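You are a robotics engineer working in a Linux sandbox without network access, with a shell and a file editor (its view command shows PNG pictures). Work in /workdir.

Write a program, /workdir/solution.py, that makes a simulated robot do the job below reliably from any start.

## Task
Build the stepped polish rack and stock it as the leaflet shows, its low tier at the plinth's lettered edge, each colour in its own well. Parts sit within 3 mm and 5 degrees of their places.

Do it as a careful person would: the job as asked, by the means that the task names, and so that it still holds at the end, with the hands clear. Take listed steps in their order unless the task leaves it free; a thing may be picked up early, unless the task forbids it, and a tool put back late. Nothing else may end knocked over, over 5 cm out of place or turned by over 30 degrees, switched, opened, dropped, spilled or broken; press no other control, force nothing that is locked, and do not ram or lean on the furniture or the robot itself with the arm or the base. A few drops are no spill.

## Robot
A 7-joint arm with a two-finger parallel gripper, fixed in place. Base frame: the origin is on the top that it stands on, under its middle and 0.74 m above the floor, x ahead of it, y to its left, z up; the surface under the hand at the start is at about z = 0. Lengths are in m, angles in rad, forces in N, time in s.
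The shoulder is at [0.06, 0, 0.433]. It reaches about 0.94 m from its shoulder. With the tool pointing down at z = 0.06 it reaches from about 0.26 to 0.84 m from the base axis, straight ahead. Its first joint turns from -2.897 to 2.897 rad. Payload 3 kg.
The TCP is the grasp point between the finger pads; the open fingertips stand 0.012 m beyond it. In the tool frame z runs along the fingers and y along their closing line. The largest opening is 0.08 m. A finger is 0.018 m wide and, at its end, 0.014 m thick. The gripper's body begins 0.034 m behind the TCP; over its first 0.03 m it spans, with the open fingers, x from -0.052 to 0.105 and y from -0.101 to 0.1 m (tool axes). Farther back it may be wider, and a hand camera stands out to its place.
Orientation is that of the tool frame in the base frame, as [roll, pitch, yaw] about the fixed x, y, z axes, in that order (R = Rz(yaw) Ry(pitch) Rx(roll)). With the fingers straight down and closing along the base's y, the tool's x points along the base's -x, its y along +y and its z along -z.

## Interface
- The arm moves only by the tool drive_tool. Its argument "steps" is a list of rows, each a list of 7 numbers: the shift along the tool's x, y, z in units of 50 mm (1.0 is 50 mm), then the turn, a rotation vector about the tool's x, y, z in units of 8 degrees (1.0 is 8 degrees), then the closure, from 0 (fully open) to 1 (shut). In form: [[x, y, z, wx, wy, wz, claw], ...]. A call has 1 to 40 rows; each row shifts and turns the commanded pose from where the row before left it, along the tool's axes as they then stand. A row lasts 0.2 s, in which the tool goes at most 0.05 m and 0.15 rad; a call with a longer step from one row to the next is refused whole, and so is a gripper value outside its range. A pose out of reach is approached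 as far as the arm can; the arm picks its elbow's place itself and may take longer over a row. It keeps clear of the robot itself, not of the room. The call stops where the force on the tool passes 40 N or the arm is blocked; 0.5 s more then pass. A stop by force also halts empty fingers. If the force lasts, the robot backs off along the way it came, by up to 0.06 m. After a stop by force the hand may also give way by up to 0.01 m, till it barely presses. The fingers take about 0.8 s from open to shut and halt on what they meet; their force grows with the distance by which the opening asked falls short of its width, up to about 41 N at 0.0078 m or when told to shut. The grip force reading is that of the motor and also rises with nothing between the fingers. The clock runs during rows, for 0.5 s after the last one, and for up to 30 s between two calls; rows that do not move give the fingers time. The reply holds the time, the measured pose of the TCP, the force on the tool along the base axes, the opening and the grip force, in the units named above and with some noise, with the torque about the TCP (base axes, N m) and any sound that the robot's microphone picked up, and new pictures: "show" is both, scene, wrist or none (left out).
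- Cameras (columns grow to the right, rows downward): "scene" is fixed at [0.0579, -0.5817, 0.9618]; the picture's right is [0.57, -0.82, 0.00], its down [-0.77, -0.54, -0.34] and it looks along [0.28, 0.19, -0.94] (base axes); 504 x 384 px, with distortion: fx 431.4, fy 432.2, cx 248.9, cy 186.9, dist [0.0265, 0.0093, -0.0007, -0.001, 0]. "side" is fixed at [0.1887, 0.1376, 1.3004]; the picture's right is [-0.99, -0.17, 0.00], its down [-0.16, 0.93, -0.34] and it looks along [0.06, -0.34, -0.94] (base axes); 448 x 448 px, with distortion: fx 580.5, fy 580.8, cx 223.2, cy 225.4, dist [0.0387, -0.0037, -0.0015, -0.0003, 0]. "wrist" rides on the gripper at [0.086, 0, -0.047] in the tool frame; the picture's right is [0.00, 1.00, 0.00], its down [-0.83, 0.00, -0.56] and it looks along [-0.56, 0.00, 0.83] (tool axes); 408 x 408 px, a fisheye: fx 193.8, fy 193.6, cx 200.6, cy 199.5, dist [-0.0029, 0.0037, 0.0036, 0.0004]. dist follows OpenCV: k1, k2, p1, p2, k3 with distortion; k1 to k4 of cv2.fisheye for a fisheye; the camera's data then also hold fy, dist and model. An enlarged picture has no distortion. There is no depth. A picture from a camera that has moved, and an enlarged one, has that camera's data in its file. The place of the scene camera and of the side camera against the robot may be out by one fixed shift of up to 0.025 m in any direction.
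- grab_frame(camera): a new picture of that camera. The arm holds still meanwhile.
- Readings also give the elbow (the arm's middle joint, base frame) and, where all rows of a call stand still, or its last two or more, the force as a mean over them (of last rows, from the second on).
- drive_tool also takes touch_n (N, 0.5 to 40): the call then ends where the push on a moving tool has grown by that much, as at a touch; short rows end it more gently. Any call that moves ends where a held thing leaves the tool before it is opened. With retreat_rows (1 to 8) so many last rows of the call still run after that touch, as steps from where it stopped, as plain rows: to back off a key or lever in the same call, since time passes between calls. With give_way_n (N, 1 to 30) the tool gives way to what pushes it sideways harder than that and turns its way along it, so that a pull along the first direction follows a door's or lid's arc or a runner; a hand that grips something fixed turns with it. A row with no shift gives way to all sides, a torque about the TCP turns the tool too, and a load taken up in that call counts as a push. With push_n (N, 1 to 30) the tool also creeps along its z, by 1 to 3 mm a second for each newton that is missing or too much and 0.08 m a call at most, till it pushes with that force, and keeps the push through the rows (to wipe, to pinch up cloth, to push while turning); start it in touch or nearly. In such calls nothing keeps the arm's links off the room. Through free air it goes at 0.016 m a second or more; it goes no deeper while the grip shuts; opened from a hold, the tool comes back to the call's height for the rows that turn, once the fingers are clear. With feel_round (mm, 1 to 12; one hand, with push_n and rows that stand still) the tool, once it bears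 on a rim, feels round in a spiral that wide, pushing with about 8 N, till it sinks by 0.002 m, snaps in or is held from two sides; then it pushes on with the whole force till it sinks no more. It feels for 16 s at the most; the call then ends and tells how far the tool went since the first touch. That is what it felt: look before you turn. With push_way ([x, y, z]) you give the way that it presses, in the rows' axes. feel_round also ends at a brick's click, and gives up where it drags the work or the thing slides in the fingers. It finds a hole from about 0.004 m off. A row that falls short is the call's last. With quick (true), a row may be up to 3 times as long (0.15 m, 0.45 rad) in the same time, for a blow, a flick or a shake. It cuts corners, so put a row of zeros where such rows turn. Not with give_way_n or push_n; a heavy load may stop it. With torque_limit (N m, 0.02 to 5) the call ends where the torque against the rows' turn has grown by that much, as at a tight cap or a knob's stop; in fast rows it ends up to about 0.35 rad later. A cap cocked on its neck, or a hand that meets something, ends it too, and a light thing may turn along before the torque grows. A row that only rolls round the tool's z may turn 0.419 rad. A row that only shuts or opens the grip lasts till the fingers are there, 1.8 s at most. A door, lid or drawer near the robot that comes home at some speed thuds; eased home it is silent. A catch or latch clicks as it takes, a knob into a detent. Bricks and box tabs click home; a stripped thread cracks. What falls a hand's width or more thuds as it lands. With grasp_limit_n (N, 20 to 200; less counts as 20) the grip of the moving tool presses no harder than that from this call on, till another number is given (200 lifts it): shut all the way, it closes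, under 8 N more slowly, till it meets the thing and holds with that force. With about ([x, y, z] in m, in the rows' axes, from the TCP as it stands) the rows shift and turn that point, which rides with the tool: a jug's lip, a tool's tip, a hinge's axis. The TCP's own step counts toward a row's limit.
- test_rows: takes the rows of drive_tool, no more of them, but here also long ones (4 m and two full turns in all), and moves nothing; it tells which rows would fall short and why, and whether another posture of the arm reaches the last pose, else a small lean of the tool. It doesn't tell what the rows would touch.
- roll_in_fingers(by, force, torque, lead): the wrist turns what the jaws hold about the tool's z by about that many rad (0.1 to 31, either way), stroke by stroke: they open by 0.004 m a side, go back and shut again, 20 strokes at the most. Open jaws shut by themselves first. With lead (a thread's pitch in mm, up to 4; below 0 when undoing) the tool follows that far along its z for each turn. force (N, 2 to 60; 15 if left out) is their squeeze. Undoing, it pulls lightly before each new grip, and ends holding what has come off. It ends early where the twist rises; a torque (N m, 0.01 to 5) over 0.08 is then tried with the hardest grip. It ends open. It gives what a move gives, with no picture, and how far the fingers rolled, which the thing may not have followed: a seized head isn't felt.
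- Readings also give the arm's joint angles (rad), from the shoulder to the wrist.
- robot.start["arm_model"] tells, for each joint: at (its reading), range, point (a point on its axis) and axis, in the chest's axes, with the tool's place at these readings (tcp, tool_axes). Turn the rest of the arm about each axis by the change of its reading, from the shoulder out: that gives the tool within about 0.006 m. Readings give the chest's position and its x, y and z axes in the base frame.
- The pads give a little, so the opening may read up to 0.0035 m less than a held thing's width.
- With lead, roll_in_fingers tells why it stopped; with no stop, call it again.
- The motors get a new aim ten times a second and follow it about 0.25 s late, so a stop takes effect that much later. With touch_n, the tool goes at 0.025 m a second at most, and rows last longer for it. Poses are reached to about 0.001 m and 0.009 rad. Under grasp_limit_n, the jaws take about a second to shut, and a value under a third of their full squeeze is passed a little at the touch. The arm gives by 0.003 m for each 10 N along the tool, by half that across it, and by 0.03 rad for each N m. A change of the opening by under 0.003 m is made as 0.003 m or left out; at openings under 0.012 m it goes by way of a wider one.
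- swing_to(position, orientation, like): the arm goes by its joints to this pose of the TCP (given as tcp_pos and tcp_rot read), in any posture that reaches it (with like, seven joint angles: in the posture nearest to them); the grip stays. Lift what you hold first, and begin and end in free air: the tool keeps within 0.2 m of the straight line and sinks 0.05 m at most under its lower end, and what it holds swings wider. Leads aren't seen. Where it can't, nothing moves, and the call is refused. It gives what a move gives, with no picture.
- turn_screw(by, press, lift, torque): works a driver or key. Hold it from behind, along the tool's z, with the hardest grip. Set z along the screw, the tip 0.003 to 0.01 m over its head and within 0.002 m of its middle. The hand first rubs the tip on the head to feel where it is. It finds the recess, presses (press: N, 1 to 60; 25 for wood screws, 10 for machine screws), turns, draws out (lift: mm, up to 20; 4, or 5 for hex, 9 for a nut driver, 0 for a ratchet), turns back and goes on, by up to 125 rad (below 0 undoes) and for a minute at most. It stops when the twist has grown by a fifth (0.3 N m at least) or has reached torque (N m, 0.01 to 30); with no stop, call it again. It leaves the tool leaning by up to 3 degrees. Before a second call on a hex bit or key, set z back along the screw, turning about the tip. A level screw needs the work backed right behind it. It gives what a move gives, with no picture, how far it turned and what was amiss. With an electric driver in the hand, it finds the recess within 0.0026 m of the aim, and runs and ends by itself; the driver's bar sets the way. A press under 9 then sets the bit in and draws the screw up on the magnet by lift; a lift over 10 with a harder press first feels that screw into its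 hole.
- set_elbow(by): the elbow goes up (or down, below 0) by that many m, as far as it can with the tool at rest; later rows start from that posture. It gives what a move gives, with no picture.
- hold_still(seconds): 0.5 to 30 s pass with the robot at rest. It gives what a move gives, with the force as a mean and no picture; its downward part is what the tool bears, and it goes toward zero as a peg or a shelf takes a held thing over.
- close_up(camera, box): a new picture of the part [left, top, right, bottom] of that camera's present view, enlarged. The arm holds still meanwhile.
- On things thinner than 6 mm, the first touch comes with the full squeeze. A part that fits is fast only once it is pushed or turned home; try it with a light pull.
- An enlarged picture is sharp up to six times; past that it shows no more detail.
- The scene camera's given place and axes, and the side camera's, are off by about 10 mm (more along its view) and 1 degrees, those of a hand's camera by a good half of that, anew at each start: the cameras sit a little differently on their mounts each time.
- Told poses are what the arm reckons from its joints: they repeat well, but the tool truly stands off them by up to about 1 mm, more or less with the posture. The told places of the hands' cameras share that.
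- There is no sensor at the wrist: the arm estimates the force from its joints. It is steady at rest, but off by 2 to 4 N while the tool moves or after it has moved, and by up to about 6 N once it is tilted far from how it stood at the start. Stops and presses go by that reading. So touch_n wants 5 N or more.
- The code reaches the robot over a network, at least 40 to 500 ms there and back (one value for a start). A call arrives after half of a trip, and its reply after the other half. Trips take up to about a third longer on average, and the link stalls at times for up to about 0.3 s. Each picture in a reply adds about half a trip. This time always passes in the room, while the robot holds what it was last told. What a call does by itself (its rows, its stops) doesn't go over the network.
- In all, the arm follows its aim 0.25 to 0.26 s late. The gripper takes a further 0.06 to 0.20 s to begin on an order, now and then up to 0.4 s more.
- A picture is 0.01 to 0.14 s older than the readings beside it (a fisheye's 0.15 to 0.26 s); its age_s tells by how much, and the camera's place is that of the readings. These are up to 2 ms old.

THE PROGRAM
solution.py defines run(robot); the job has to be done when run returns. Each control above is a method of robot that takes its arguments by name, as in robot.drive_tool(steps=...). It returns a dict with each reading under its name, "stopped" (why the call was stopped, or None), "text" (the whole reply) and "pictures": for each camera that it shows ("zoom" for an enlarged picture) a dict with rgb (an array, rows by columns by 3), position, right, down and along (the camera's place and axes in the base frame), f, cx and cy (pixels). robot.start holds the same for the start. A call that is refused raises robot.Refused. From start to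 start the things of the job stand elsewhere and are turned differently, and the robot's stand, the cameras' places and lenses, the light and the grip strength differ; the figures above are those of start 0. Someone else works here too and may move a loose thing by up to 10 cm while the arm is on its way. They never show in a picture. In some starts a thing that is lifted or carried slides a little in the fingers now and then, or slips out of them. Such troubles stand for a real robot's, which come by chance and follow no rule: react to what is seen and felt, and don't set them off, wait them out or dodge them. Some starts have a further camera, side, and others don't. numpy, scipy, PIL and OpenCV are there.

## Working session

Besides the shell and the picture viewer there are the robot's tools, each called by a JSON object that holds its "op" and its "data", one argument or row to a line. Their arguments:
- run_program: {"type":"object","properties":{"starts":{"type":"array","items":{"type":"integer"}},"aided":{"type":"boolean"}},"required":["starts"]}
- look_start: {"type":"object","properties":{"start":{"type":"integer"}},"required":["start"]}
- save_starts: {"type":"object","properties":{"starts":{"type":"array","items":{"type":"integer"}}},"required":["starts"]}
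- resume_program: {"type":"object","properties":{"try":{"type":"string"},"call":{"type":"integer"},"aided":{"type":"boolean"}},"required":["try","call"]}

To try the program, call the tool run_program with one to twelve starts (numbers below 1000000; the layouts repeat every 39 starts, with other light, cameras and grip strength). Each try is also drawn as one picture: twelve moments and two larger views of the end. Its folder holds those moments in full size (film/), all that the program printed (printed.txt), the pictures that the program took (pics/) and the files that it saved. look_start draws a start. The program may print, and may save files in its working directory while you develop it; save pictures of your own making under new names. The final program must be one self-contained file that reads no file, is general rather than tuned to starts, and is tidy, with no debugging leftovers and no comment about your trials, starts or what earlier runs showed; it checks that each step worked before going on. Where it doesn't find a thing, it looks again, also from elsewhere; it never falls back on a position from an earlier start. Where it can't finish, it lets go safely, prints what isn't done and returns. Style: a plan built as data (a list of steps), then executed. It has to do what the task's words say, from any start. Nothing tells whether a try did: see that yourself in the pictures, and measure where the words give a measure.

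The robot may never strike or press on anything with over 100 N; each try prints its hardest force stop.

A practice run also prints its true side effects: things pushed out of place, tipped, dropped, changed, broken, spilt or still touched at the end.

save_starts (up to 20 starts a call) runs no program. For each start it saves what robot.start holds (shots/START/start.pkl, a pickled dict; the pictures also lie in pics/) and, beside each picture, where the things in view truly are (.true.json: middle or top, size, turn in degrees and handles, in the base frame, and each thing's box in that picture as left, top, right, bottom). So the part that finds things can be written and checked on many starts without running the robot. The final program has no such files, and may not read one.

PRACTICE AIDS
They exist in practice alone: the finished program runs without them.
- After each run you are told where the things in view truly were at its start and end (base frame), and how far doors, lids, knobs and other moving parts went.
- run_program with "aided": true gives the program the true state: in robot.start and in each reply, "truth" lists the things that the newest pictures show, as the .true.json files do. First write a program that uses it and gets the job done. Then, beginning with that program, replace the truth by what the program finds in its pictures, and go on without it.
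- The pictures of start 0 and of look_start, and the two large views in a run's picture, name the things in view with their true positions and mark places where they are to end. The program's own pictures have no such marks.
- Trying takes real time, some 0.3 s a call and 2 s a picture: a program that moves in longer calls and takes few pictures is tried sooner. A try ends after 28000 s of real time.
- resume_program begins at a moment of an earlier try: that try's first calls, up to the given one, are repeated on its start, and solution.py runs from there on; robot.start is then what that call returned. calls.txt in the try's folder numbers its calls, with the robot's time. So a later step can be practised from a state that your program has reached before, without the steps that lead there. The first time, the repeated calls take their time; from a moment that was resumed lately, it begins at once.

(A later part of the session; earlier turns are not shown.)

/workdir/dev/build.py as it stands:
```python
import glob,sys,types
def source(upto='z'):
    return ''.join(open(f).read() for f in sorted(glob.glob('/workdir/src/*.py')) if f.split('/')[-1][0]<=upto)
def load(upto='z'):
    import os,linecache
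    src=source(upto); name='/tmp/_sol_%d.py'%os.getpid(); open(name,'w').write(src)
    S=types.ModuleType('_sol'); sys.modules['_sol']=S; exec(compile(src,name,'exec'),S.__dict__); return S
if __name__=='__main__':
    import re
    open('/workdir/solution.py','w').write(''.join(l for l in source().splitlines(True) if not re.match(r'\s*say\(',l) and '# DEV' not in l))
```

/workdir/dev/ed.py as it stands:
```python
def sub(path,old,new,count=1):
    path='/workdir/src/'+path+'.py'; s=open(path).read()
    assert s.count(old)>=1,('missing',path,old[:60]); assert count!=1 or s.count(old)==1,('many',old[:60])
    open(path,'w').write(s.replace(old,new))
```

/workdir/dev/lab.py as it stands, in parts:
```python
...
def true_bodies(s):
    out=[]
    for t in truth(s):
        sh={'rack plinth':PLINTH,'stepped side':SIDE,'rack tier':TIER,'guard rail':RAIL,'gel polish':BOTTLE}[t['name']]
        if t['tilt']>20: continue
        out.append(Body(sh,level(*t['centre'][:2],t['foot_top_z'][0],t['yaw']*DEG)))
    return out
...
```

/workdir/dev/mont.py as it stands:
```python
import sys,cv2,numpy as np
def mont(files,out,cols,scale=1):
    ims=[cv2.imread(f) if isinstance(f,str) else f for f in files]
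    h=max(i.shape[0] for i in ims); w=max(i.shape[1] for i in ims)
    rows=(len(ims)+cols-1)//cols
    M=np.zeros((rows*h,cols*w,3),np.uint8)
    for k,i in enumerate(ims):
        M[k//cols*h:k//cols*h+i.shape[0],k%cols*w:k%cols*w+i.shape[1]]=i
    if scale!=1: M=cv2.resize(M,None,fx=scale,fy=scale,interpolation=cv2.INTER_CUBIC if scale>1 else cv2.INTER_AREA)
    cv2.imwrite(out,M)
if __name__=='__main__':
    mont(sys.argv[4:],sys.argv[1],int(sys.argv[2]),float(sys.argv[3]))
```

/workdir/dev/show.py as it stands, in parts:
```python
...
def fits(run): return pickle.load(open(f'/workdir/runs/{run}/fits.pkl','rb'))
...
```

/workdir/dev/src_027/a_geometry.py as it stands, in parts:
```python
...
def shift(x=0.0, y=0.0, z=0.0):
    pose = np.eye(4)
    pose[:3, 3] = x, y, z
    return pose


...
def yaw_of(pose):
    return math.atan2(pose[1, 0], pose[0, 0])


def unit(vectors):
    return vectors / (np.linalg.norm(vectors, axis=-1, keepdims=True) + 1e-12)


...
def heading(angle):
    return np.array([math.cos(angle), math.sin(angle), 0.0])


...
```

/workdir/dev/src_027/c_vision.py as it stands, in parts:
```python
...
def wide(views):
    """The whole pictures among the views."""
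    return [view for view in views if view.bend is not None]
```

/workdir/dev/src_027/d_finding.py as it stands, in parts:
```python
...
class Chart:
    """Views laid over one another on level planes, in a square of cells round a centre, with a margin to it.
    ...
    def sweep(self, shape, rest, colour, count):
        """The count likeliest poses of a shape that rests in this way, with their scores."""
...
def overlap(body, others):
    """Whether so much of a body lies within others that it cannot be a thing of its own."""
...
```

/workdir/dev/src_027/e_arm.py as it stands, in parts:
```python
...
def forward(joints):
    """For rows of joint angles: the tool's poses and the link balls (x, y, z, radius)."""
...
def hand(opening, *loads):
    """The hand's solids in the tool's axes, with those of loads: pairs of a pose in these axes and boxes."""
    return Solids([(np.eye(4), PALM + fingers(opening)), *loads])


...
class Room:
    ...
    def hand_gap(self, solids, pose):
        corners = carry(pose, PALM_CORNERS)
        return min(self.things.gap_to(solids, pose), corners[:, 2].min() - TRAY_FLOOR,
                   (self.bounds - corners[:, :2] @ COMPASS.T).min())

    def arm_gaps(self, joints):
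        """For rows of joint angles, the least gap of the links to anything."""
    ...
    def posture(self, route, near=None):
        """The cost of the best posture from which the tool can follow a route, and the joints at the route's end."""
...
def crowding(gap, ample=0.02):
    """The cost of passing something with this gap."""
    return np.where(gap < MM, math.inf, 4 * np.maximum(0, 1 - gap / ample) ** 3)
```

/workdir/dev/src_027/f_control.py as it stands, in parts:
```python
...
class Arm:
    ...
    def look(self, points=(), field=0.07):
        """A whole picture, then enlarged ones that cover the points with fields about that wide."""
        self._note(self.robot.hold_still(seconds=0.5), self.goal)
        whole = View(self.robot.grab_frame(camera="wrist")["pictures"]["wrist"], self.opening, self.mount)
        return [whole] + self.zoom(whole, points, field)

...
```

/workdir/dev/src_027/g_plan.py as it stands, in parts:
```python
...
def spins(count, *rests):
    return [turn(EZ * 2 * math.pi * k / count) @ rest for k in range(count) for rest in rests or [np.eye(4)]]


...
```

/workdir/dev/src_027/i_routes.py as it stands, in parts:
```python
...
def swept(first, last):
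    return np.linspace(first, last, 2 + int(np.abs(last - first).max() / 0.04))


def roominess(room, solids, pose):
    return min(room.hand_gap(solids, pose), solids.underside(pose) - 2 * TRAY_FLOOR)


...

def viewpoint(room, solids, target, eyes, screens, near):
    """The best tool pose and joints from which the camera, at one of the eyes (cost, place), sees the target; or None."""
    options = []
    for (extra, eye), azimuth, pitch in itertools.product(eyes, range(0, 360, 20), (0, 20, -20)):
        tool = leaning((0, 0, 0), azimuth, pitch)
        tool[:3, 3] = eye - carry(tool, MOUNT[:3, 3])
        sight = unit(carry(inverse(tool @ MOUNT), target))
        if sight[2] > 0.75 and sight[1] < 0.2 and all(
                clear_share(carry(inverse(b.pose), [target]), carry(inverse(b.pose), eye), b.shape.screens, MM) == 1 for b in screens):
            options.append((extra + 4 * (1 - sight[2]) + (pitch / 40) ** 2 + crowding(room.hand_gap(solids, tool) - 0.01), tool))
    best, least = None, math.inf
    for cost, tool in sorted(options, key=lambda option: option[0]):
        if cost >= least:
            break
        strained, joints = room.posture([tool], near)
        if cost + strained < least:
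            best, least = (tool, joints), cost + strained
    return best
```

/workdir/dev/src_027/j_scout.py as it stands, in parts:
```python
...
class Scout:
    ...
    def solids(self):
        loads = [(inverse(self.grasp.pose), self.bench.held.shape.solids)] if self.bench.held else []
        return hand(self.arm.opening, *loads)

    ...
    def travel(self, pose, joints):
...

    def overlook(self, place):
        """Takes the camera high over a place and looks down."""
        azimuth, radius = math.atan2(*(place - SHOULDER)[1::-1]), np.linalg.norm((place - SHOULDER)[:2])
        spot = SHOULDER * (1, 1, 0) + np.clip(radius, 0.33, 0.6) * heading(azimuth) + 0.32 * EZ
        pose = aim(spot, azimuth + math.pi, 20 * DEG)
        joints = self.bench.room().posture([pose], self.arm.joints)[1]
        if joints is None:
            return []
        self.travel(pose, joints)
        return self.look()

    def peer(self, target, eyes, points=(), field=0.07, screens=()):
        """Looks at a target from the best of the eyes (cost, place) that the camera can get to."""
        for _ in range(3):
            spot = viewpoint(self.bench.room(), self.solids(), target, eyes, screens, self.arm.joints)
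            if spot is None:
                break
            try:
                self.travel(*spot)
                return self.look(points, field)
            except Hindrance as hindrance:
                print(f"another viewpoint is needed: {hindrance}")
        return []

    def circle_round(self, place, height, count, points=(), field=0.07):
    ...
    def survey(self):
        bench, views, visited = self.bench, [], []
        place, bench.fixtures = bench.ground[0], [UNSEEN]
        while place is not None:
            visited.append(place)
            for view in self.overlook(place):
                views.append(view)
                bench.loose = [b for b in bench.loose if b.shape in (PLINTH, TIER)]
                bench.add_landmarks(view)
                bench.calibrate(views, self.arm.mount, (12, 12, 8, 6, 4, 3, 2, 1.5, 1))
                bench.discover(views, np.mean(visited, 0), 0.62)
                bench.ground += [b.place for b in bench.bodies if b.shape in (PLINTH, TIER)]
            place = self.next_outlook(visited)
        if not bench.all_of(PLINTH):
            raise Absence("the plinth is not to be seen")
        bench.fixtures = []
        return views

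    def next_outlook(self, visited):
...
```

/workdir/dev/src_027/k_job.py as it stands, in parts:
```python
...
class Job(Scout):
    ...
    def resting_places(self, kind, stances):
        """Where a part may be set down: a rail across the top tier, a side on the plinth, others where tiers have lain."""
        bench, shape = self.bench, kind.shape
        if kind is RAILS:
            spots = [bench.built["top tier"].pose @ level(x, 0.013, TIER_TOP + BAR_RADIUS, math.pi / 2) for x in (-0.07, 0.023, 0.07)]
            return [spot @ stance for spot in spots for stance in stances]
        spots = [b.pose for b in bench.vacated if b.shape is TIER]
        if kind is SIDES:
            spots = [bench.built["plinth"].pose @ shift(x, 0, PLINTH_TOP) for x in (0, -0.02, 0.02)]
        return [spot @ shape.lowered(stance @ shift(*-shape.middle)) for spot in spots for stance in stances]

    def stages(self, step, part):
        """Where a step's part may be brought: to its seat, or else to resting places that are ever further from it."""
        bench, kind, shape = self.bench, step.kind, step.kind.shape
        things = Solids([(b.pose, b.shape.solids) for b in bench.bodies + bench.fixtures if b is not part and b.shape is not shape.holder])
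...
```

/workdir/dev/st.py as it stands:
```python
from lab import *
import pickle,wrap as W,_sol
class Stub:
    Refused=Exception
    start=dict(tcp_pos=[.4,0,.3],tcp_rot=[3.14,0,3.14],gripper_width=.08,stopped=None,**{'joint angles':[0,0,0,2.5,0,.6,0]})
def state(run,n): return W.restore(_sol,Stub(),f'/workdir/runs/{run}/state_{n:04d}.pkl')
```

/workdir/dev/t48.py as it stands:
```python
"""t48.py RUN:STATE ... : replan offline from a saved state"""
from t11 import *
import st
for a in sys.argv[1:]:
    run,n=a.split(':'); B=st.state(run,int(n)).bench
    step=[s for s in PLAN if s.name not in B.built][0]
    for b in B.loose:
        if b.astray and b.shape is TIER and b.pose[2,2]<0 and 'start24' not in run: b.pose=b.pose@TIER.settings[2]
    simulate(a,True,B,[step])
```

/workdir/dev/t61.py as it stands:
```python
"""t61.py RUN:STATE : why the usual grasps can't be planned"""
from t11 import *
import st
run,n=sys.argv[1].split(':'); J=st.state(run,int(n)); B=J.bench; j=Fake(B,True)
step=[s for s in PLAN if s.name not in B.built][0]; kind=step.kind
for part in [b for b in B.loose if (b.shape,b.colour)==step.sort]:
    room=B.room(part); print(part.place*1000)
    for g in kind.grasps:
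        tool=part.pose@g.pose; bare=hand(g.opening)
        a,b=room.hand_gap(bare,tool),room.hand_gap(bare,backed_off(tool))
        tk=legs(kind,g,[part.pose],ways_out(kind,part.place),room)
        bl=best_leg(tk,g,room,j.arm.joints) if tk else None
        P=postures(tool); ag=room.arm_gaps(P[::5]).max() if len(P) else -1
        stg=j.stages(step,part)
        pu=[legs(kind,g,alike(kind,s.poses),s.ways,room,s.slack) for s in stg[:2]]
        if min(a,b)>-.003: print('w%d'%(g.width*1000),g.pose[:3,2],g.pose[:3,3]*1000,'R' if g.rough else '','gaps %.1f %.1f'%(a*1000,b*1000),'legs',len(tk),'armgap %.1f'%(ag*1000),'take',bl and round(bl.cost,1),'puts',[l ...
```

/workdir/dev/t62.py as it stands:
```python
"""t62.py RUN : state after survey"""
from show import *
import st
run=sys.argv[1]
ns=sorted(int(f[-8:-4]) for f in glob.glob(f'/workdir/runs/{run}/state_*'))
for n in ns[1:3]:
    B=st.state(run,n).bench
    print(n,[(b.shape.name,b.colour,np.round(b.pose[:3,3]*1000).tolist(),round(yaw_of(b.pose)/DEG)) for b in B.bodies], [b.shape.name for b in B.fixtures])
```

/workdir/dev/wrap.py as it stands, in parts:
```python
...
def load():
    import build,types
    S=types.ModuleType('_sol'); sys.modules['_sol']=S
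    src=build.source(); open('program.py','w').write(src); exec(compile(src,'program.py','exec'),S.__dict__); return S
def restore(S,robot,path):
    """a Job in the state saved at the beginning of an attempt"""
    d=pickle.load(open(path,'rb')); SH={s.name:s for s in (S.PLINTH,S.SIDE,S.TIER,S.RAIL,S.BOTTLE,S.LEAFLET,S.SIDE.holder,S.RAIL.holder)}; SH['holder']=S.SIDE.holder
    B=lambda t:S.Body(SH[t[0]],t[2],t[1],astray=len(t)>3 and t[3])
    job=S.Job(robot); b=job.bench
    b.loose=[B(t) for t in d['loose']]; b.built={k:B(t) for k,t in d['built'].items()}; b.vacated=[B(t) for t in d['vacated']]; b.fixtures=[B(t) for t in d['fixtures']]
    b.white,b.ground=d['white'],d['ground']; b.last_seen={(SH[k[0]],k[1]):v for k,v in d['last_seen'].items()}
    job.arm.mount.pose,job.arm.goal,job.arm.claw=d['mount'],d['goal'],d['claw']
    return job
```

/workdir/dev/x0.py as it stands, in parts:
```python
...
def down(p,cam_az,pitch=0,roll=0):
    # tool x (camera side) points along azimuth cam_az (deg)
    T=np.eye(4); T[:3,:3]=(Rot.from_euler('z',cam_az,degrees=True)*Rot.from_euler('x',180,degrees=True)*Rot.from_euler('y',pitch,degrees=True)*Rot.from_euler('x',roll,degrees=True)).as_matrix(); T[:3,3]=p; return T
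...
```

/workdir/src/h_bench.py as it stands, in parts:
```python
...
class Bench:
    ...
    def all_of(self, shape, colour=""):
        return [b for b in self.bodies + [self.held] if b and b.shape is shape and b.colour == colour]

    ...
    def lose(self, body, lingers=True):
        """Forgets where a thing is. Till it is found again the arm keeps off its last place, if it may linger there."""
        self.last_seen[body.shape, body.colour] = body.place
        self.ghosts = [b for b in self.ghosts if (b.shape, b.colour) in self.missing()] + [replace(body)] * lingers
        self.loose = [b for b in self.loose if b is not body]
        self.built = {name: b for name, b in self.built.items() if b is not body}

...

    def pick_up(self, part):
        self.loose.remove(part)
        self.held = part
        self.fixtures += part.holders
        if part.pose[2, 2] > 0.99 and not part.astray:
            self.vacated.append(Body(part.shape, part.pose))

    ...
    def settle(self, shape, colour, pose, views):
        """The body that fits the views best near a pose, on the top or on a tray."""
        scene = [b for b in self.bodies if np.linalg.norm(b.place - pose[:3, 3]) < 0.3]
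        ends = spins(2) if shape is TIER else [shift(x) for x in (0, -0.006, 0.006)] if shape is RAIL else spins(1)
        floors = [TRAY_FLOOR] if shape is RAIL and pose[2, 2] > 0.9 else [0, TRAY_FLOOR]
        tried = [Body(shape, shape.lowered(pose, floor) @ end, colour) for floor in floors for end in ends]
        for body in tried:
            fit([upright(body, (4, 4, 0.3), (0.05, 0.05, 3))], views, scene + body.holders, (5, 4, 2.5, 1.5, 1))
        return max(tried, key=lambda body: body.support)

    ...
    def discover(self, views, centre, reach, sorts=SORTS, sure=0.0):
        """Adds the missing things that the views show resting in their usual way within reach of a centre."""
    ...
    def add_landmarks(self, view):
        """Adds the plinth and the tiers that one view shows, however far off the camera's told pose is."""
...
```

```bash
cd /workdir/dev; export OMP_NUM_THREADS=1; python3 - <<'E'
from ed import *
E
sed -i "s/SH\['holder'\]=S.SIDE.holder/SH['holder']=S.SIDE.holder; SH['unseen']=S.UNSEEN.shape/" wrap.py
python3 t62.py 027_start80
cat > t63.py <<'E'
"""t63.py RUN : leaflet in the last discovery"""
from show import *
import st
run=sys.argv[1]
F=[f for f in fits(run) if f['who']=='calibrate'][-1]; V=restore(run,F)
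n=sorted(int(f[-8:-4]) for f in glob.glob(f'/workdir/runs/{run}/state_*'))[1]
B=st.state(run,n).bench; pl=B.built['plinth']; B.built={}; rest=B.loose; B.loose=[b for b in B.loose if b.shape in (TIER,)]+[pl]
C=Chart(wide(V),pl.place,.62,B.white,.27)
for pose,score in C.sweep(LEAFLET,LEAFLET.rests[0],'',4):
    b=B.settle(LEAFLET,'',pose,V); print('%.2f'%score,pose[:3,3]*1000,'%.0f'%(yaw_of(pose)/DEG),b.pose[:3,3]*1000,'%.2f %.0f'%(b.support,b.evidence),overlap(b,B.bodies),unit(b.pose[:2, 1]) @ b.pose[:2, 3])
mont([cv2.resize(v.rgb[:,:,::-1],None,fx=2,fy=2) for v in wide(V)],'/workdir/view/a.png',3,.67)
E
rm -f ../view/a.png; python3 t63.py 027_start69
```

```text
3 [('plinth', '', [332.0, -375.0, -0.0], 171), ('tier', '', [269.0, -95.0, 8.0], -89), ('tier', '', [342.0, -93.0, 9.0], -89), ('tier', '', [195.0, -96.0, 8.0], -89), ('side', '', [396.0, -92.0, 8.0], -179), ('side', '', [446.0, -91.0, 8.0], -179), ('bottle', 'black', [430.0, -136.0, -0.0], 0)] ['unseen']
6 [('plinth', '', [333.0, -374.0, -0.0], 171), ('tier', '', [269.0, -94.0, 8.0], -89), ('tier', '', [343.0, -92.0, 9.0], -89), ('tier', '', [196.0, -95.0, 8.0], -89), ('side', '', [397.0, -92.0, 8.0], -179), ('side', '', [446.0, -90.0, 8.0], -179), ('bottle', 'black', [183.0, 41.0, 22.0], -4)] ['unseen']
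0.84 [483.52 230.44   0.  ] -45 [478.87 233.12   6.91] 0.66 623 False 0.5041301673809585
0.72 [446.02 267.94   0.  ] -45 [441.63 270.82   6.86] 0.60 595 False 0.504416126884403
0.50 [363.52 352.94   0.  ] -46 [362.75 350.6    6.79] 0.50 626 False 0.504443353952925
0.49 [306.02  60.44   0.  ] -136 [304.5   60.63   8.31] 0.51 560 False 0.17083444415891175
```

View /workdir/view/a.png

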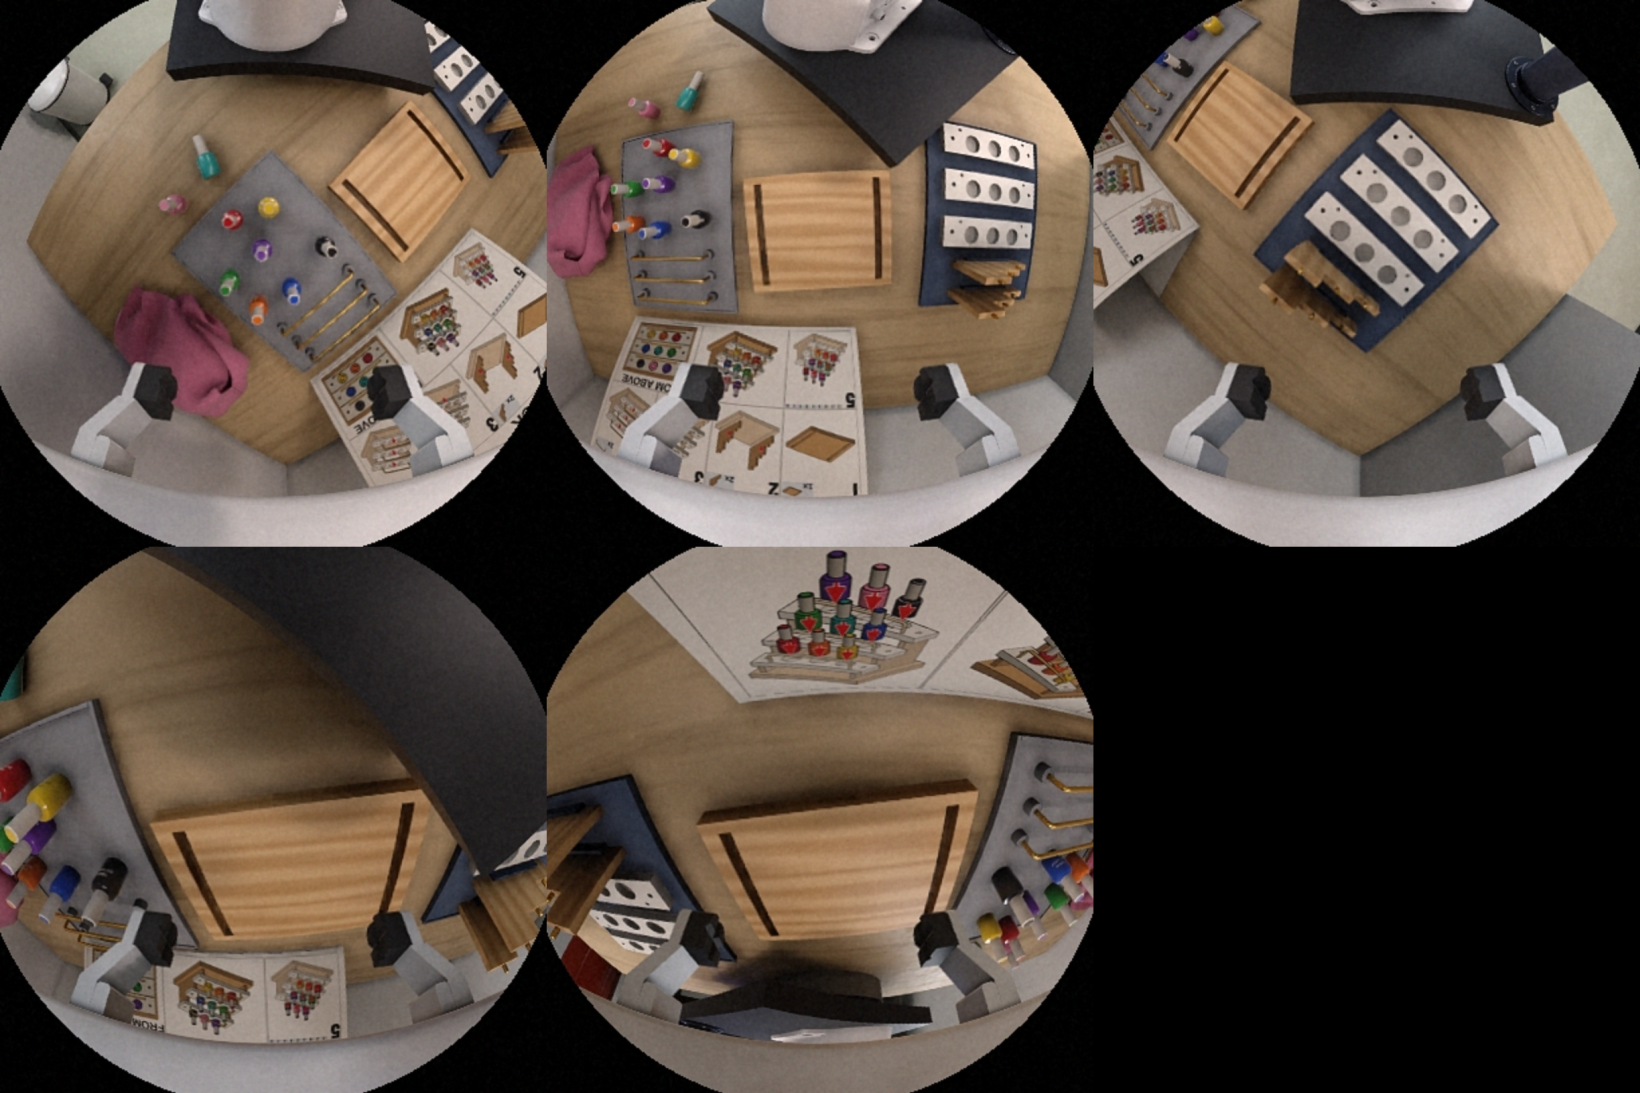

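```bash
cd /workdir/dev; export OMP_NUM_THREADS=1; cat > t64.py <<'E'
from t11 import *
import st,pickle
J=st.state('027_start80',3); B=J.bench
C=pickle.load(open('/workdir/runs/027_start80/calls.pkl','rb'))
for c in C[:4]: print(c)
q=np.array(C[1][2]['joint angles']); J.arm.joints=q
print('goal',J.arm.goal[:3,3], B.ground)
place=J.next_outlook([B.ground[0]]); print(place)
azimuth, radius = math.atan2(*(place - SHOULDER)[1::-1]), np.linalg.norm((place - SHOULDER)[:2])
spot = SHOULDER * (1, 1, 0) + np.clip(radius, 0.33, 0.6) * heading(azimuth) + 0.32 * EZ
pose = aim(spot, azimuth + math.pi, 20 * DEG)
room=B.room(); c,j=room.posture([pose],q); print(spot,c,j,room.arm_gaps(j[None]),room.arm_gaps(q[None]))
p=swept(q,j); print(room.arm_gaps(p)*1000); print([round(roominess(room,hand(.08),x)*1000) for x in forward(p)[0]])
print(forward(j)[1][0])
E
python3 t64.py
```

```text
(1, 'swing_to', {'clock': 2.9, 'tcp_pos': [0.3901, -0.0, 0.3202], 'tcp_rot': [-3.142, -0.349, 3.141], 'force': [-0.1, -0.6, -0.6], 'joint angles': [-0.016, -0.288, 0.016, 2.648, 0.005, 1.131, -0.003], 'gripper_width': 0.0801, 'stopped': None})
(2, 'hold_still', {'clock': 4.1, 'tcp_pos': [0.3901, -0.0003, 0.3201], 'tcp_rot': [3.14, -0.349, 3.141], 'force': [0.1, -0.7, -0.5], 'joint angles': [-0.017, -0.288, 0.016, 2.648, 0.005, 1.131, -0.005], 'gripper_width': 0.0801, 'stopped': None})
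(4, 'swing_to', {'clock': 21.0, 'tcp_pos': [0.3901, -0.0003, 0.3201], 'tcp_rot': [3.14, -0.349, 3.141], 'force': [0.1, -0.8, -0.6], 'joint angles': [-0.016, -0.288, 0.016, 2.648, 0.005, 1.131, -0.005], 'gripper_width': 0.0801, 'stopped': None})
(5, 'hold_still', {'clock': 22.1, 'tcp_pos': [0.3901, -0.0003, 0.3201], 'tcp_rot': [3.14, -0.349, 3.141], 'force': [0.1, -0.8, -0.5], 'joint angles': [-0.016, -0.288, 0.016, 2.648, 0.005, 1.131, -0.005], 'gripper_width': 0.0801, 'stopped': None})
goal [0.39 0.   0.32] [array([0.39, 0.  , 0.  ]), array([ 0.23, -0.34,  0.3 ]), array([ 0.33, -0.38,  0.01]), array([ 0.27, -0.09,  0.02]), array([ 0.34, -0.09,  0.02]), array([ 0.2 , -0.1 ,  0.02]), array([ 0.33, -0.38,  0.01])]
[ 0.33 -0.38  0.01]
[ 0.33 -0.38  0.32] 5.687034138053578 [ 0.41  1.27 -1.68  2.12  1.01  1.75 -0.78] [0.03] [0.03]
[ 27.48  30.24  34.96  40.36  41.3   30.98  21.09  11.65   2.7    9.59  17.01  24.28  16.33   8.81   1.7   -5.    -7.9   -1.81   4.1    6.11  -0.16  -6.12 -11.77 -17.13 -22.22 -19.6  -14.46  -9.44
  -4.55   0.21   4.85   9.38  13.79  18.11  19.55  14.74  10.12   5.71   1.52   3.33   9.98  16.82  23.87  31.13]
[50, 50, 50, 50, 50, 50, 50, 50, 50, 50, 50, 50, 50, 50, 47, 41, 37, 32, 29, 25, 23, 21, 19, 18, 18, 18, 19, 21, 24, 27, 31, 36, 42, 48, 50, 50, 50, 50, 50, 50, 50, 50, 50, 50]
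[[ 0.04  0.05  0.43  0.07]
 [ 0.08 -0.05  0.43  0.07]
 [ 0.15  0.04  0.46  0.07]
 [ 0.23  0.07  0.49  0.07]
 [ 0.31  0.06  0.5   0.07]
 [ 0.38  0.04  0.49  0.07]
 [ 0.35  0.04  0.58  0.07]
 [ 0.41 -0.03  0.55  0.07]
 [ 0.42 -0.11  0.55  0.06]
 [ 0.46 -0.19  0.54  0.06]
 [ 0.48 -0.27  0.52  0.04]
 [ 0.45 -0.36  0.52  0.06]
 [ 0.38 -0.35  0.54  0.06]
 [ 0.38 -0.44  0.54  0.06]
 [ 0.37 -0.42  0.49  0.05]
 [ 0.36 -0.41  0.44  0.05]
 [ 0.35 -0.47  0.42  0.03]]
```

```bash
cd /workdir/dev; rm -f ../view/a.png; python3 - <<'E'
import cv2
from mont import mont
r='/workdir/runs/027_start80/pics/'
mont([cv2.resize(cv2.imread(r+f),(760,760) if 'wrist' in f else (998,760)) for f in ('003_wrist.png',)],'/workdir/view/a.png',1,1)
a=cv2.resize(cv2.imread(r+'003_wrist.png'),(760,760)); b=cv2.resize(cv2.imread(r+'000_scene.png'),(998,760))
import numpy as np
cv2.imwrite('/workdir/view/a.png',np.hstack([a,b]))
E
```

```text
(no output)
```

View /workdir/view/a.png

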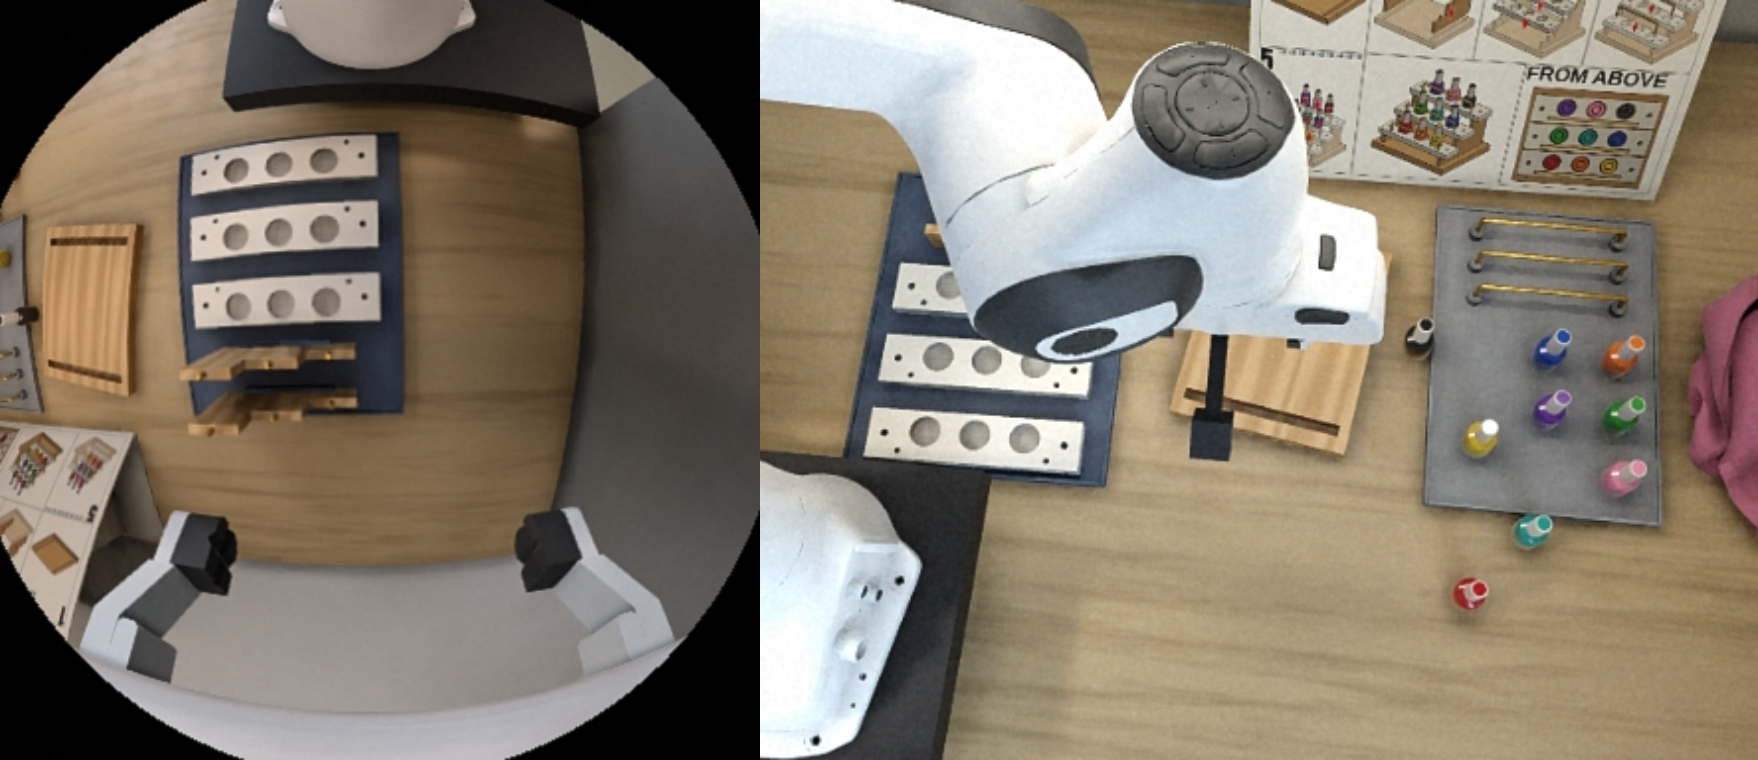

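```bash
cd /workdir/dev; export OMP_NUM_THREADS=1; python3 t61.py 027_start83:129; python3 t62.py 027_start83 | cut -c1-1200; python3 t48.py 027_start83:129
```

```text
[202.85 -39.74  16.5 ]
w67 [ 0. -0. -1.] [-0.   4.  18.5]  gaps 5.8 5.8 legs 1 armgap -21.2 take None puts [1, 4] None
w67 [ 0.   -0.14 -0.99] [-0.    5.67 19.38]  gaps 14.0 14.0 legs 1 armgap -0.8 take None puts [1, 4] None
w67 [ 0.   -0.26 -0.97] [-0.    7.11 19.97] R gaps 21.9 21.9 legs 1 armgap 15.1 take None puts [1, 3] None
w67 [ 0.   -0.34 -0.94] [-0.    8.1  20.28] R gaps 26.0 27.8 legs 1 armgap 26.6 take None puts [1, 3] None
w67 [ 0.   -0.42 -0.91] [-0.    9.07 20.5 ] R gaps 17.2 34.2 legs 1 armgap 39.0 take None puts [1, 3] None
w67 [ 0.   -0.5  -0.87] [-0.   10.   20.64] R gaps 8.3 40.3 legs 1 armgap 51.4 take 2.6 puts [1, 1] [True, False]
45 [('tier', '', [276.0, -40.0, 9.0], -90), ('tier', '', [203.0, -40.0, 9.0], -90), ('tier', '', [350.0, -40.0, 9.0], -90), ('leaflet', '', [501.0, -483.0, 7.0], -90), ('side', '', [454.0, -40.0, 8.0], 180), ('rail', '', [416.0, -580.0, 8.0], 90), ('rail', '', [380.0, -579.0, 8.0], 90), ('rail', '', [449.0, -585.0, 8.0], 92), ('bottle', 'red', [127.0, -543.0, 0.0], 0), ('bottle', 'orange', [322.0, -646.0, 8.0], 0), ('bottle', 'yellow', [264.0, -514.0, 8.0], 0), ('bottle', 'green', [252.0, -657.0, 8.0], 0), ('bottle', 'teal', [206.0, -515.0, 8.0], 0), ('bottle', 'blue', [322.0, -579.0, 8.0], 0), ('bottle', 'purple', [256.0, -584.0, 8.0], 0), ('bottle', 'pink', [102.0, -599.0, 0.0], 0), ('bottle', 'black', [322.0, -514.0, 8.0], 0), ('plinth', '', [327.0, -316.0, -1.0], -144), ('side', '', [395.0, -265.0, 6.0], -144)] ['jaws']
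73 [('tier', '', [276.0, -40.0, 9.0], -90), ('tier', '', [203.0, -40.0, 9.0], -90), ('tier', '', [350.0, -40.0, 9.0], -90), ('leaflet', '', [501.0, -483.0, 7.0], -90), ('rail', '', [416.0, -580.0, 8.0], 90), ('rail', '', [380.0, -579.0, 8.0], 90), ('rail', '', [449.0, -585.0, 8.0], 92), ('bottle', 'red', [127.0, -543.0, 0.0], 0), ('bottle', 'orange', [322.0, -646.0, 8.0], 0), ('bottle', 'yellow', [264.0, -514.0, 8.0], 0), ('bottle', 'green', [252.0, -657.0, 8.0], 0), ('bottle', 'teal', [206.0, -515.0, 8.0], 0), ('bottle', 'blue', [322.0, -579.0, 8.0], 0), ('bottle', 'purple', [256.0, -584.0, 8.0], 0), ('bottle', 'pink', [102.0, -599.0, 0.0], 0), ('bottle', 'black', [322.0, -514.0, 8.0], 0), ('plinth', '', [327.0, -315.0, -0.0], -144), ('side', '', [395.0, -265.0, 7.0], -144), ('side', '', [258.0, -366.0, 7.0], -144)] ['jaws', 'jaws']
027_start83:129 43s top tier:FAIL
```

```bash
cd /workdir/dev; export OMP_NUM_THREADS=1; cat > t65.py <<'E'
from lab import *
for s in range(39):
    T=true_bodies(s); g=lambda sh:[b for b in T if b.shape is sh]
    pl=g(PLINTH)[0]; ti=sorted(g(TIER),key=lambda b:np.linalg.norm(b.place[:2])); ra=sorted(g(RAIL),key=lambda b:-np.linalg.norm(b.place[:2])); si=sorted(g(SIDE),key=lambda b:-np.linalg.norm(b.place[:2])); bo=np.array([b.place for b in g(BOTTLE)])
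    f=lambda b:'(%4.0f,%4.0f)%5.0f°'%(*b.pose[:2,3]*1000,yaw_of(b.pose)/DEG)
    print('%2d'%s,'pl',f(pl),' tier',f(ti[0]),' side',f(si[0]),' rail',f(ra[0]),' bottles x %4.0f..%4.0f y %4.0f..%4.0f'%(bo[:,0].min()*1e3,bo[:,0].max()*1e3,bo[:,1].min()*1e3,bo[:,1].max()*1e3))
E
python3 t65.py
```

```text
 0 pl ( 336,-321)   80°  tier ( 191, -36)  -92°  side ( 443, -47)  178°  rail ( 450,-580)  -90°  bottles x   79.. 323 y -646..-515
 1 pl ( 312,-124)  -86°  tier ( 198, 206) -104°  side ( 442, 143)  166°  rail ( 450,-380)  -90°  bottles x  109.. 323 y -446..-318
 2 pl ( 326,-374)   -9°  tier ( 190, -95)  -89°  side ( 442, -90) -179°  rail ( 450,-630)  -90°  bottles x   90.. 323 y -696..-562
 3 pl ( 335,-233)  -81°  tier ( 188,  52)  -90°  side ( 440,  54) -180°  rail ( 453,-481)  -88°  bottles x   69.. 329 y -554..-422
 4 pl ( 326,-209)   75°  tier ( 203,  60)  -90°  side ( 455,  60) -180°  rail ( 457,-492)  -91°  bottles x  135.. 356 y -561..-422
 5 pl ( 327,-317) -144°  tier ( 203, -40)  -90°  side ( 455, -40)  180°  rail ( 450,-580)  -90°  bottles x  128.. 323 y -658..-514
 6 pl ( 305,  -4)  -94°  tier ( 189, 273)  -95°  side ( 440, 250)  175°  rail ( 452,-269)  -88°  bottles x  124.. 347 y -342..-228
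 7 pl ( 354,-279)   80°  tier ( 200,  23)  -96°  side ( 450,  -3)  174°  rail ( 454,-532)  -88°  bottles x  209.. 327 y -605..-472
 8 pl ( 326,-123)  -89°  tier ( 185, 177)  -97°  side ( 435, 148)  173°  rail ( 450,-380)  -90°  bottles x  194.. 321 y -472..-314
 9 pl ( 339,-200) -164°  tier ( 200,  58)  -90°  side ( 452,  60) -180°  rail ( 452,-464)  -90°  bottles x   62.. 325 y -531..-408
10 pl ( 248, 222)  -48°  tier ( -38, 321)  -47°  side ( 147, 492) -137°  rail ( 502, 118)  -41°  bottles x  281.. 468 y -129..  23
11 pl ( 323,-127) -170°  tier ( 193, 138)  -84°  side ( 444, 163) -174°  rail ( 450,-380)  -90°  bottles x  207.. 337 y -466..-314
12 pl ( 333,-359)  -90°  tier ( 203, -90)  -90°  side ( 455, -90) -180°  rail ( 450,-630)  -90°  bottles x  115.. 323 y -696..-564
13 pl ( 306,-321)  -85°  tier ( 192, -53)  -87°  side ( 443, -38) -177°  rail ( 450,-580)  -90°  bottles x   87.. 345 y -653..-501
14 pl ( 361,-115)  172°  tier ( 203, 153)  -89°  side ( 455, 158) -179°  rail ( 450,-380)  -90°  bottles x   99.. 336 y -471..-314
15 pl ( 334,-280)  160°  tier ( 203,  10)  -90°  side ( 455,  10) -180°  rail ( 450,-530)  -90°  bottles x  207.. 334 y -622..-464
16 pl ( 316,-379)  -86°  tier ( 202, -85)  -94°  side ( 453,-102)  176°  rail ( 450,-630)  -90°  bottles x   92.. 346 y -718..-551
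17 pl ( 343,-126)   36°  tier ( 182, 172)  -95°  side ( 434, 150)  175°  rail ( 450,-380)  -90°  bottles x  126.. 323 y -462..-314
18 pl ( 343,-369)    3°  tier ( 194, -62) -100°  side ( 442,-104)  170°  rail ( 450,-630)  -90°  bottles x  109.. 323 y -696..-552
19 pl ( 317,-313) -102°  tier ( 203, -40)  -90°  side ( 455, -40) -180°  rail ( 444,-571)  -87°  bottles x  114.. 340 y -668..-513
20 pl ( 346,-107)  -24°  tier ( 203, 160)  -90°  side ( 455, 160) -180°  rail ( 450,-380)  -90°  bottles x   78.. 331 y -471..-298
21 pl ( 264, 235)  166°  tier ( -55, 327)  -48°  side ( 131, 497) -138°  rail ( 516, 120)  -45°  bottles x  252.. 504 y -105..  36
22 pl ( 354,-260)  -10°  tier ( 203,  10)  -90°  side ( 455,  10)  180°  rail ( 450,-530)  -90°  bottles x   62.. 323 y -596..-455
23 pl ( 320,-120)  157°  tier ( 182, 170)  -95°  side ( 433, 149)  175°  rail ( 450,-380)  -90°  bottles x   91.. 340 y -467..-310
24 pl ( 315, -15)  -90°  tier ( 193, 275)  -98°  side ( 443, 239)  172°  rail ( 450,-280)  -90°  bottles x  109.. 323 y -364..-214
25 pl ( 335,-369)  -83°  tier ( 203, -90)  -90°  side ( 455, -90) -180°  rail ( 450,-630)  -90°  bottles x   93.. 323 y -696..-564
26 pl ( 345,-211) -159°  tier ( 203,  60)  -90°  side ( 455,  60) -180°  rail ( 450,-480)  -90°  bottles x   78.. 343 y -531..-402
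27 pl ( 322,-107)  -88°  tier ( 186, 145)  -88°  side ( 438, 153) -178°  rail ( 450,-380)  -90°  bottles x   48.. 323 y -459..-314
28 pl ( 279, 227)  -52°  tier ( -39, 324)  -45°  side ( 141, 501) -135°  rail ( 515, 113)  -42°  bottles x  248.. 480 y -172..  19
29 pl ( 355,-131)   20°  tier ( 191, 151)  -89°  side ( 443, 156) -179°  rail ( 450,-380)  -90°  bottles x  107.. 323 y -471..-318
30 pl ( 270, 218)  139°  tier ( -45, 310)  -44°  side ( 129, 492) -134°  rail ( 516, 120)  -45°  bottles x  327.. 473 y  -57..  32
31 pl ( 327,-293)  -89°  tier ( 194,   8)  -93°  side ( 445,  -6)  177°  rail ( 450,-530)  -90°  bottles x   41.. 324 y -620..-464
32 pl ( 340,-293)  -90°  tier ( 197, -29)  -93°  side ( 449, -44)  177°  rail ( 450,-580)  -90°  bottles x   74.. 323 y -651..-499
33 pl ( 318,-261)  -95°  tier ( 192,  -2)  -88°  side ( 444,   5) -178°  rail ( 450,-530)  -90°  bottles x  125.. 323 y -621..-463
34 pl ( 322,-252)  -91°  tier ( 203,   1)  -91°  side ( 455,  -4)  179°  rail ( 454,-548)  -91°  bottles x  197.. 327 y -612..-464
35 pl ( 333, -22)  -92°  tier ( 189, 235)  -85°  side ( 440, 259) -175°  rail ( 450,-280)  -90°  bottles x  130.. 343 y -346..-214
36 pl ( 364,-234)   92°  tier ( 197,  68)  -92°  side ( 449,  59)  178°  rail ( 450,-480)  -90°  bottles x  120.. 323 y -546..-400
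37 pl ( 329,-225)  -84°  tier ( 187,  64)  -92°  side ( 439,  57)  178°  rail ( 450,-480)  -90°  bottles x   69.. 323 y -552..-399
38 pl ( 310,-359)  -94°  tier ( 190, -80)  -92°  side ( 442, -90)  178°  rail ( 450,-630)  -90°  bottles x   74.. 323 y -696..-564
```

```bash
cd /workdir/dev; export OMP_NUM_THREADS=1; python3 - <<'E'
from ed import sub
sub('j_scout','''        """Takes the camera high over a place and looks down."""
        azimuth, radius = math.atan2(*(place - SHOULDER)[1::-1]), np.linalg.norm((place - SHOULDER)[:2])
        spot = SHOULDER * (1, 1, 0) + np.clip(radius, 0.33, 0.6) * heading(azimuth) + 0.32 * EZ
        pose = aim(spot, azimuth + math.pi, 20 * DEG)
        joints = self.bench.room().posture([pose], self.arm.joints)[1]
        if joints is None:
            return []
        self.travel(pose, joints)
        return self.look()
''','''        """Takes the camera high over a place, or as near to that as the arm comes with ease, and looks down."""
        azimuth, radius = math.atan2(*(place - SHOULDER)[1::-1]), np.linalg.norm((place - SHOULDER)[:2])
        poses = [(15 * abs(out - radius) + abs(swerve), aim(SHOULDER * (1, 1, 0) + out * heading(azimuth + swerve) + 0.32 * EZ, azimuth + math.pi, 20 * DEG))
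                 for out in (0.33, 0.38, 0.44, 0.51, 0.58) for swerve in (0, 0.25, -0.25)]
        return self.look_from(poses)
''')
sub('j_scout','''        """Looks at a target from the best of the eyes (cost, place) that the camera can get to."""
        for _ in range(3):
            spot = viewpoint(self.bench.room(), self.solids(), target, eyes, screens, self.arm.joints)
            if spot is None:
                break
            try:
                self.travel(*spot)
                return self.look(points, field)
            except Hindrance as hindrance:
                print(f"another viewpoint is needed: {hindrance}")
        return []
''','''        """Looks at a target from the best of the eyes (cost, place) that the camera can get to."""
        return self.look_from(viewpoints(target, eyes, screens), points, field)
''')
sub('j_scout','''    def overlook(self, place):''','''    def look_from(self, poses, points=(), field=0.07):
        """Pictures from the best of the tool's poses (cost, pose) that the arm can get to."""
        for _ in range(3):
            spot = easiest(self.bench.room(), self.solids(), poses, self.arm.joints)
            if spot is None:
                break
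            try:
                self.travel(*spot)
                return self.look(points, field)
            except Hindrance as hindrance:
                print(f"another viewpoint is needed: {hindrance}")
        return []

    def overlook(self, place):''')
sub('i_routes','''def viewpoint(room, solids, target, eyes, screens, near):
    """The best tool pose and joints from which the camera, at one of the eyes (cost, place), sees the target; or None."""
    options = []
''','''def viewpoints(target, eyes, screens):
    """The tool's poses, each after its cost, in which the camera sees a target from one of the eyes (cost, place)."""
    poses = []
''')
sub('i_routes','''            options.append((extra + 4 * (1 - sight[2]) + (pitch / 40) ** 2 + crowding(room.hand_gap(solids, tool) - 0.01), tool))
    best, least = None, math.inf
''','''            poses.append((extra + 4 * (1 - sight[2]) + (pitch / 40) ** 2, tool))
    return poses


def easiest(room, solids, poses, near):
    """The best of the tool's poses (cost, pose), once its room and the arm's posture count too, with the joints; or None."""
    options = [(cost + crowding(room.hand_gap(solids, tool) - 0.01), tool) for cost, tool in poses]
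    best, least = None, math.inf
''')
sub('j_scout','''                bench.loose = [b for b in bench.loose if b.shape in (PLINTH, TIER)]
                bench.add_landmarks(view)''','''                bench.keep_landmarks()
                bench.add_landmarks(view)''')
sub('j_scout','''        bench.loose = [b for b in bench.loose if b.shape in (PLINTH, TIER)]
        bench.discover(views, plinth.place, 0.62)''','''        bench.keep_landmarks()
        bench.discover(views, plinth.place, 0.62)''')
sub('h_bench','''    def pick_up(self, part):''','''    def keep_landmarks(self):
        """Forgets all but the plinth and the tiers, to find it afresh; meanwhile the arm keeps off the leaflet."""
        for leaflet in self.all_of(LEAFLET):
            self.lose(leaflet)
        self.loose = [b for b in self.loose if b.shape in (PLINTH, TIER)]

    def pick_up(self, part):''')
sub('h_bench','''        ends = spins(2) if shape is TIER else [shift(x) for x in (0, -0.006, 0.006)] if shape is RAIL else spins(1)
''','''        strays = {RAIL: (0, -6, 6), LEAFLET: (0, -7, 7, -14, 14)}.get(shape, (0,))
        ends = spins(2) if shape is TIER else [shift(stray * MM) for stray in strays]
''')
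sub('k_job','''        spots = [b.pose for b in bench.vacated if b.shape is TIER]
        if kind is SIDES:
            spots = [bench.built["plinth"].pose @ shift(x, 0, PLINTH_TOP) for x in (0, -0.02, 0.02)]
''','''        if kind is SIDES:
            spots = [bench.built["plinth"].pose @ shift(x, 0, PLINTH_TOP) for x in (0, -0.02, 0.02)]
        else:
            lain = [b.pose for b in bench.vacated + bench.loose if b.shape is TIER and not b.astray]
            ends = max(itertools.combinations(lain, 2), key=lambda pair: gap(*pair)[0], default=())
            spots = [shift(*share * (ends[1] - ends[0])[:3, 3]) @ ends[0] for share in np.linspace(0, 1, 7)] if ends else lain
''')
E
python3 t48.py 027_start83:129; python3 t63.py 027_start69; grep -l "slipped out" ../runs/*/log.txt | while read f; do echo $f $(grep -c INJECT $f) $(grep -c "slipped out" $f); done; ls ../runs | wc -l
```

```text
027_start83:129 1s R:5.0+2.6+0.2/w67,30°/8,8/35,26 top:4.1+1.4+0.4/w67,8°/38,23/13p,13
0.84 [483.52 230.44   0.  ] -45 [487.4  224.95   6.62] 0.99 619 False 0.5041008321956794
0.72 [446.02 267.94   0.  ] -45 [436.09 276.41   6.88] 0.60 578 False 0.5044176544925779
0.50 [363.52 352.94   0.  ] -46 [373.57 339.72   6.74] 0.61 591 False 0.504456285253622
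0.49 [306.02  60.44   0.  ] -136 [314.27  70.27   8.29] 0.52 571 False 0.17082969046702196
../runs/011_start0/log.txt 0 1
../runs/014_start0/log.txt 0 1
../runs/020_start24/log.txt 0 1
../runs/020_start45/log.txt 0 1
../runs/020_start9/log.txt 0 1
../runs/022_start1/log.txt 2 2
../runs/022_start14/log.txt 2 2
../runs/022_start17/log.txt 1 1
../runs/022_start24/log.txt 2 2
../runs/022_start35/log.txt 1 1
../runs/022_start6/log.txt 1 1
../runs/024_start43/log.txt 0 1
../runs/024_start44/log.txt 0 3
../runs/026_start43/log.txt 3 3
../runs/027_start129/log.txt 0 1
58
```

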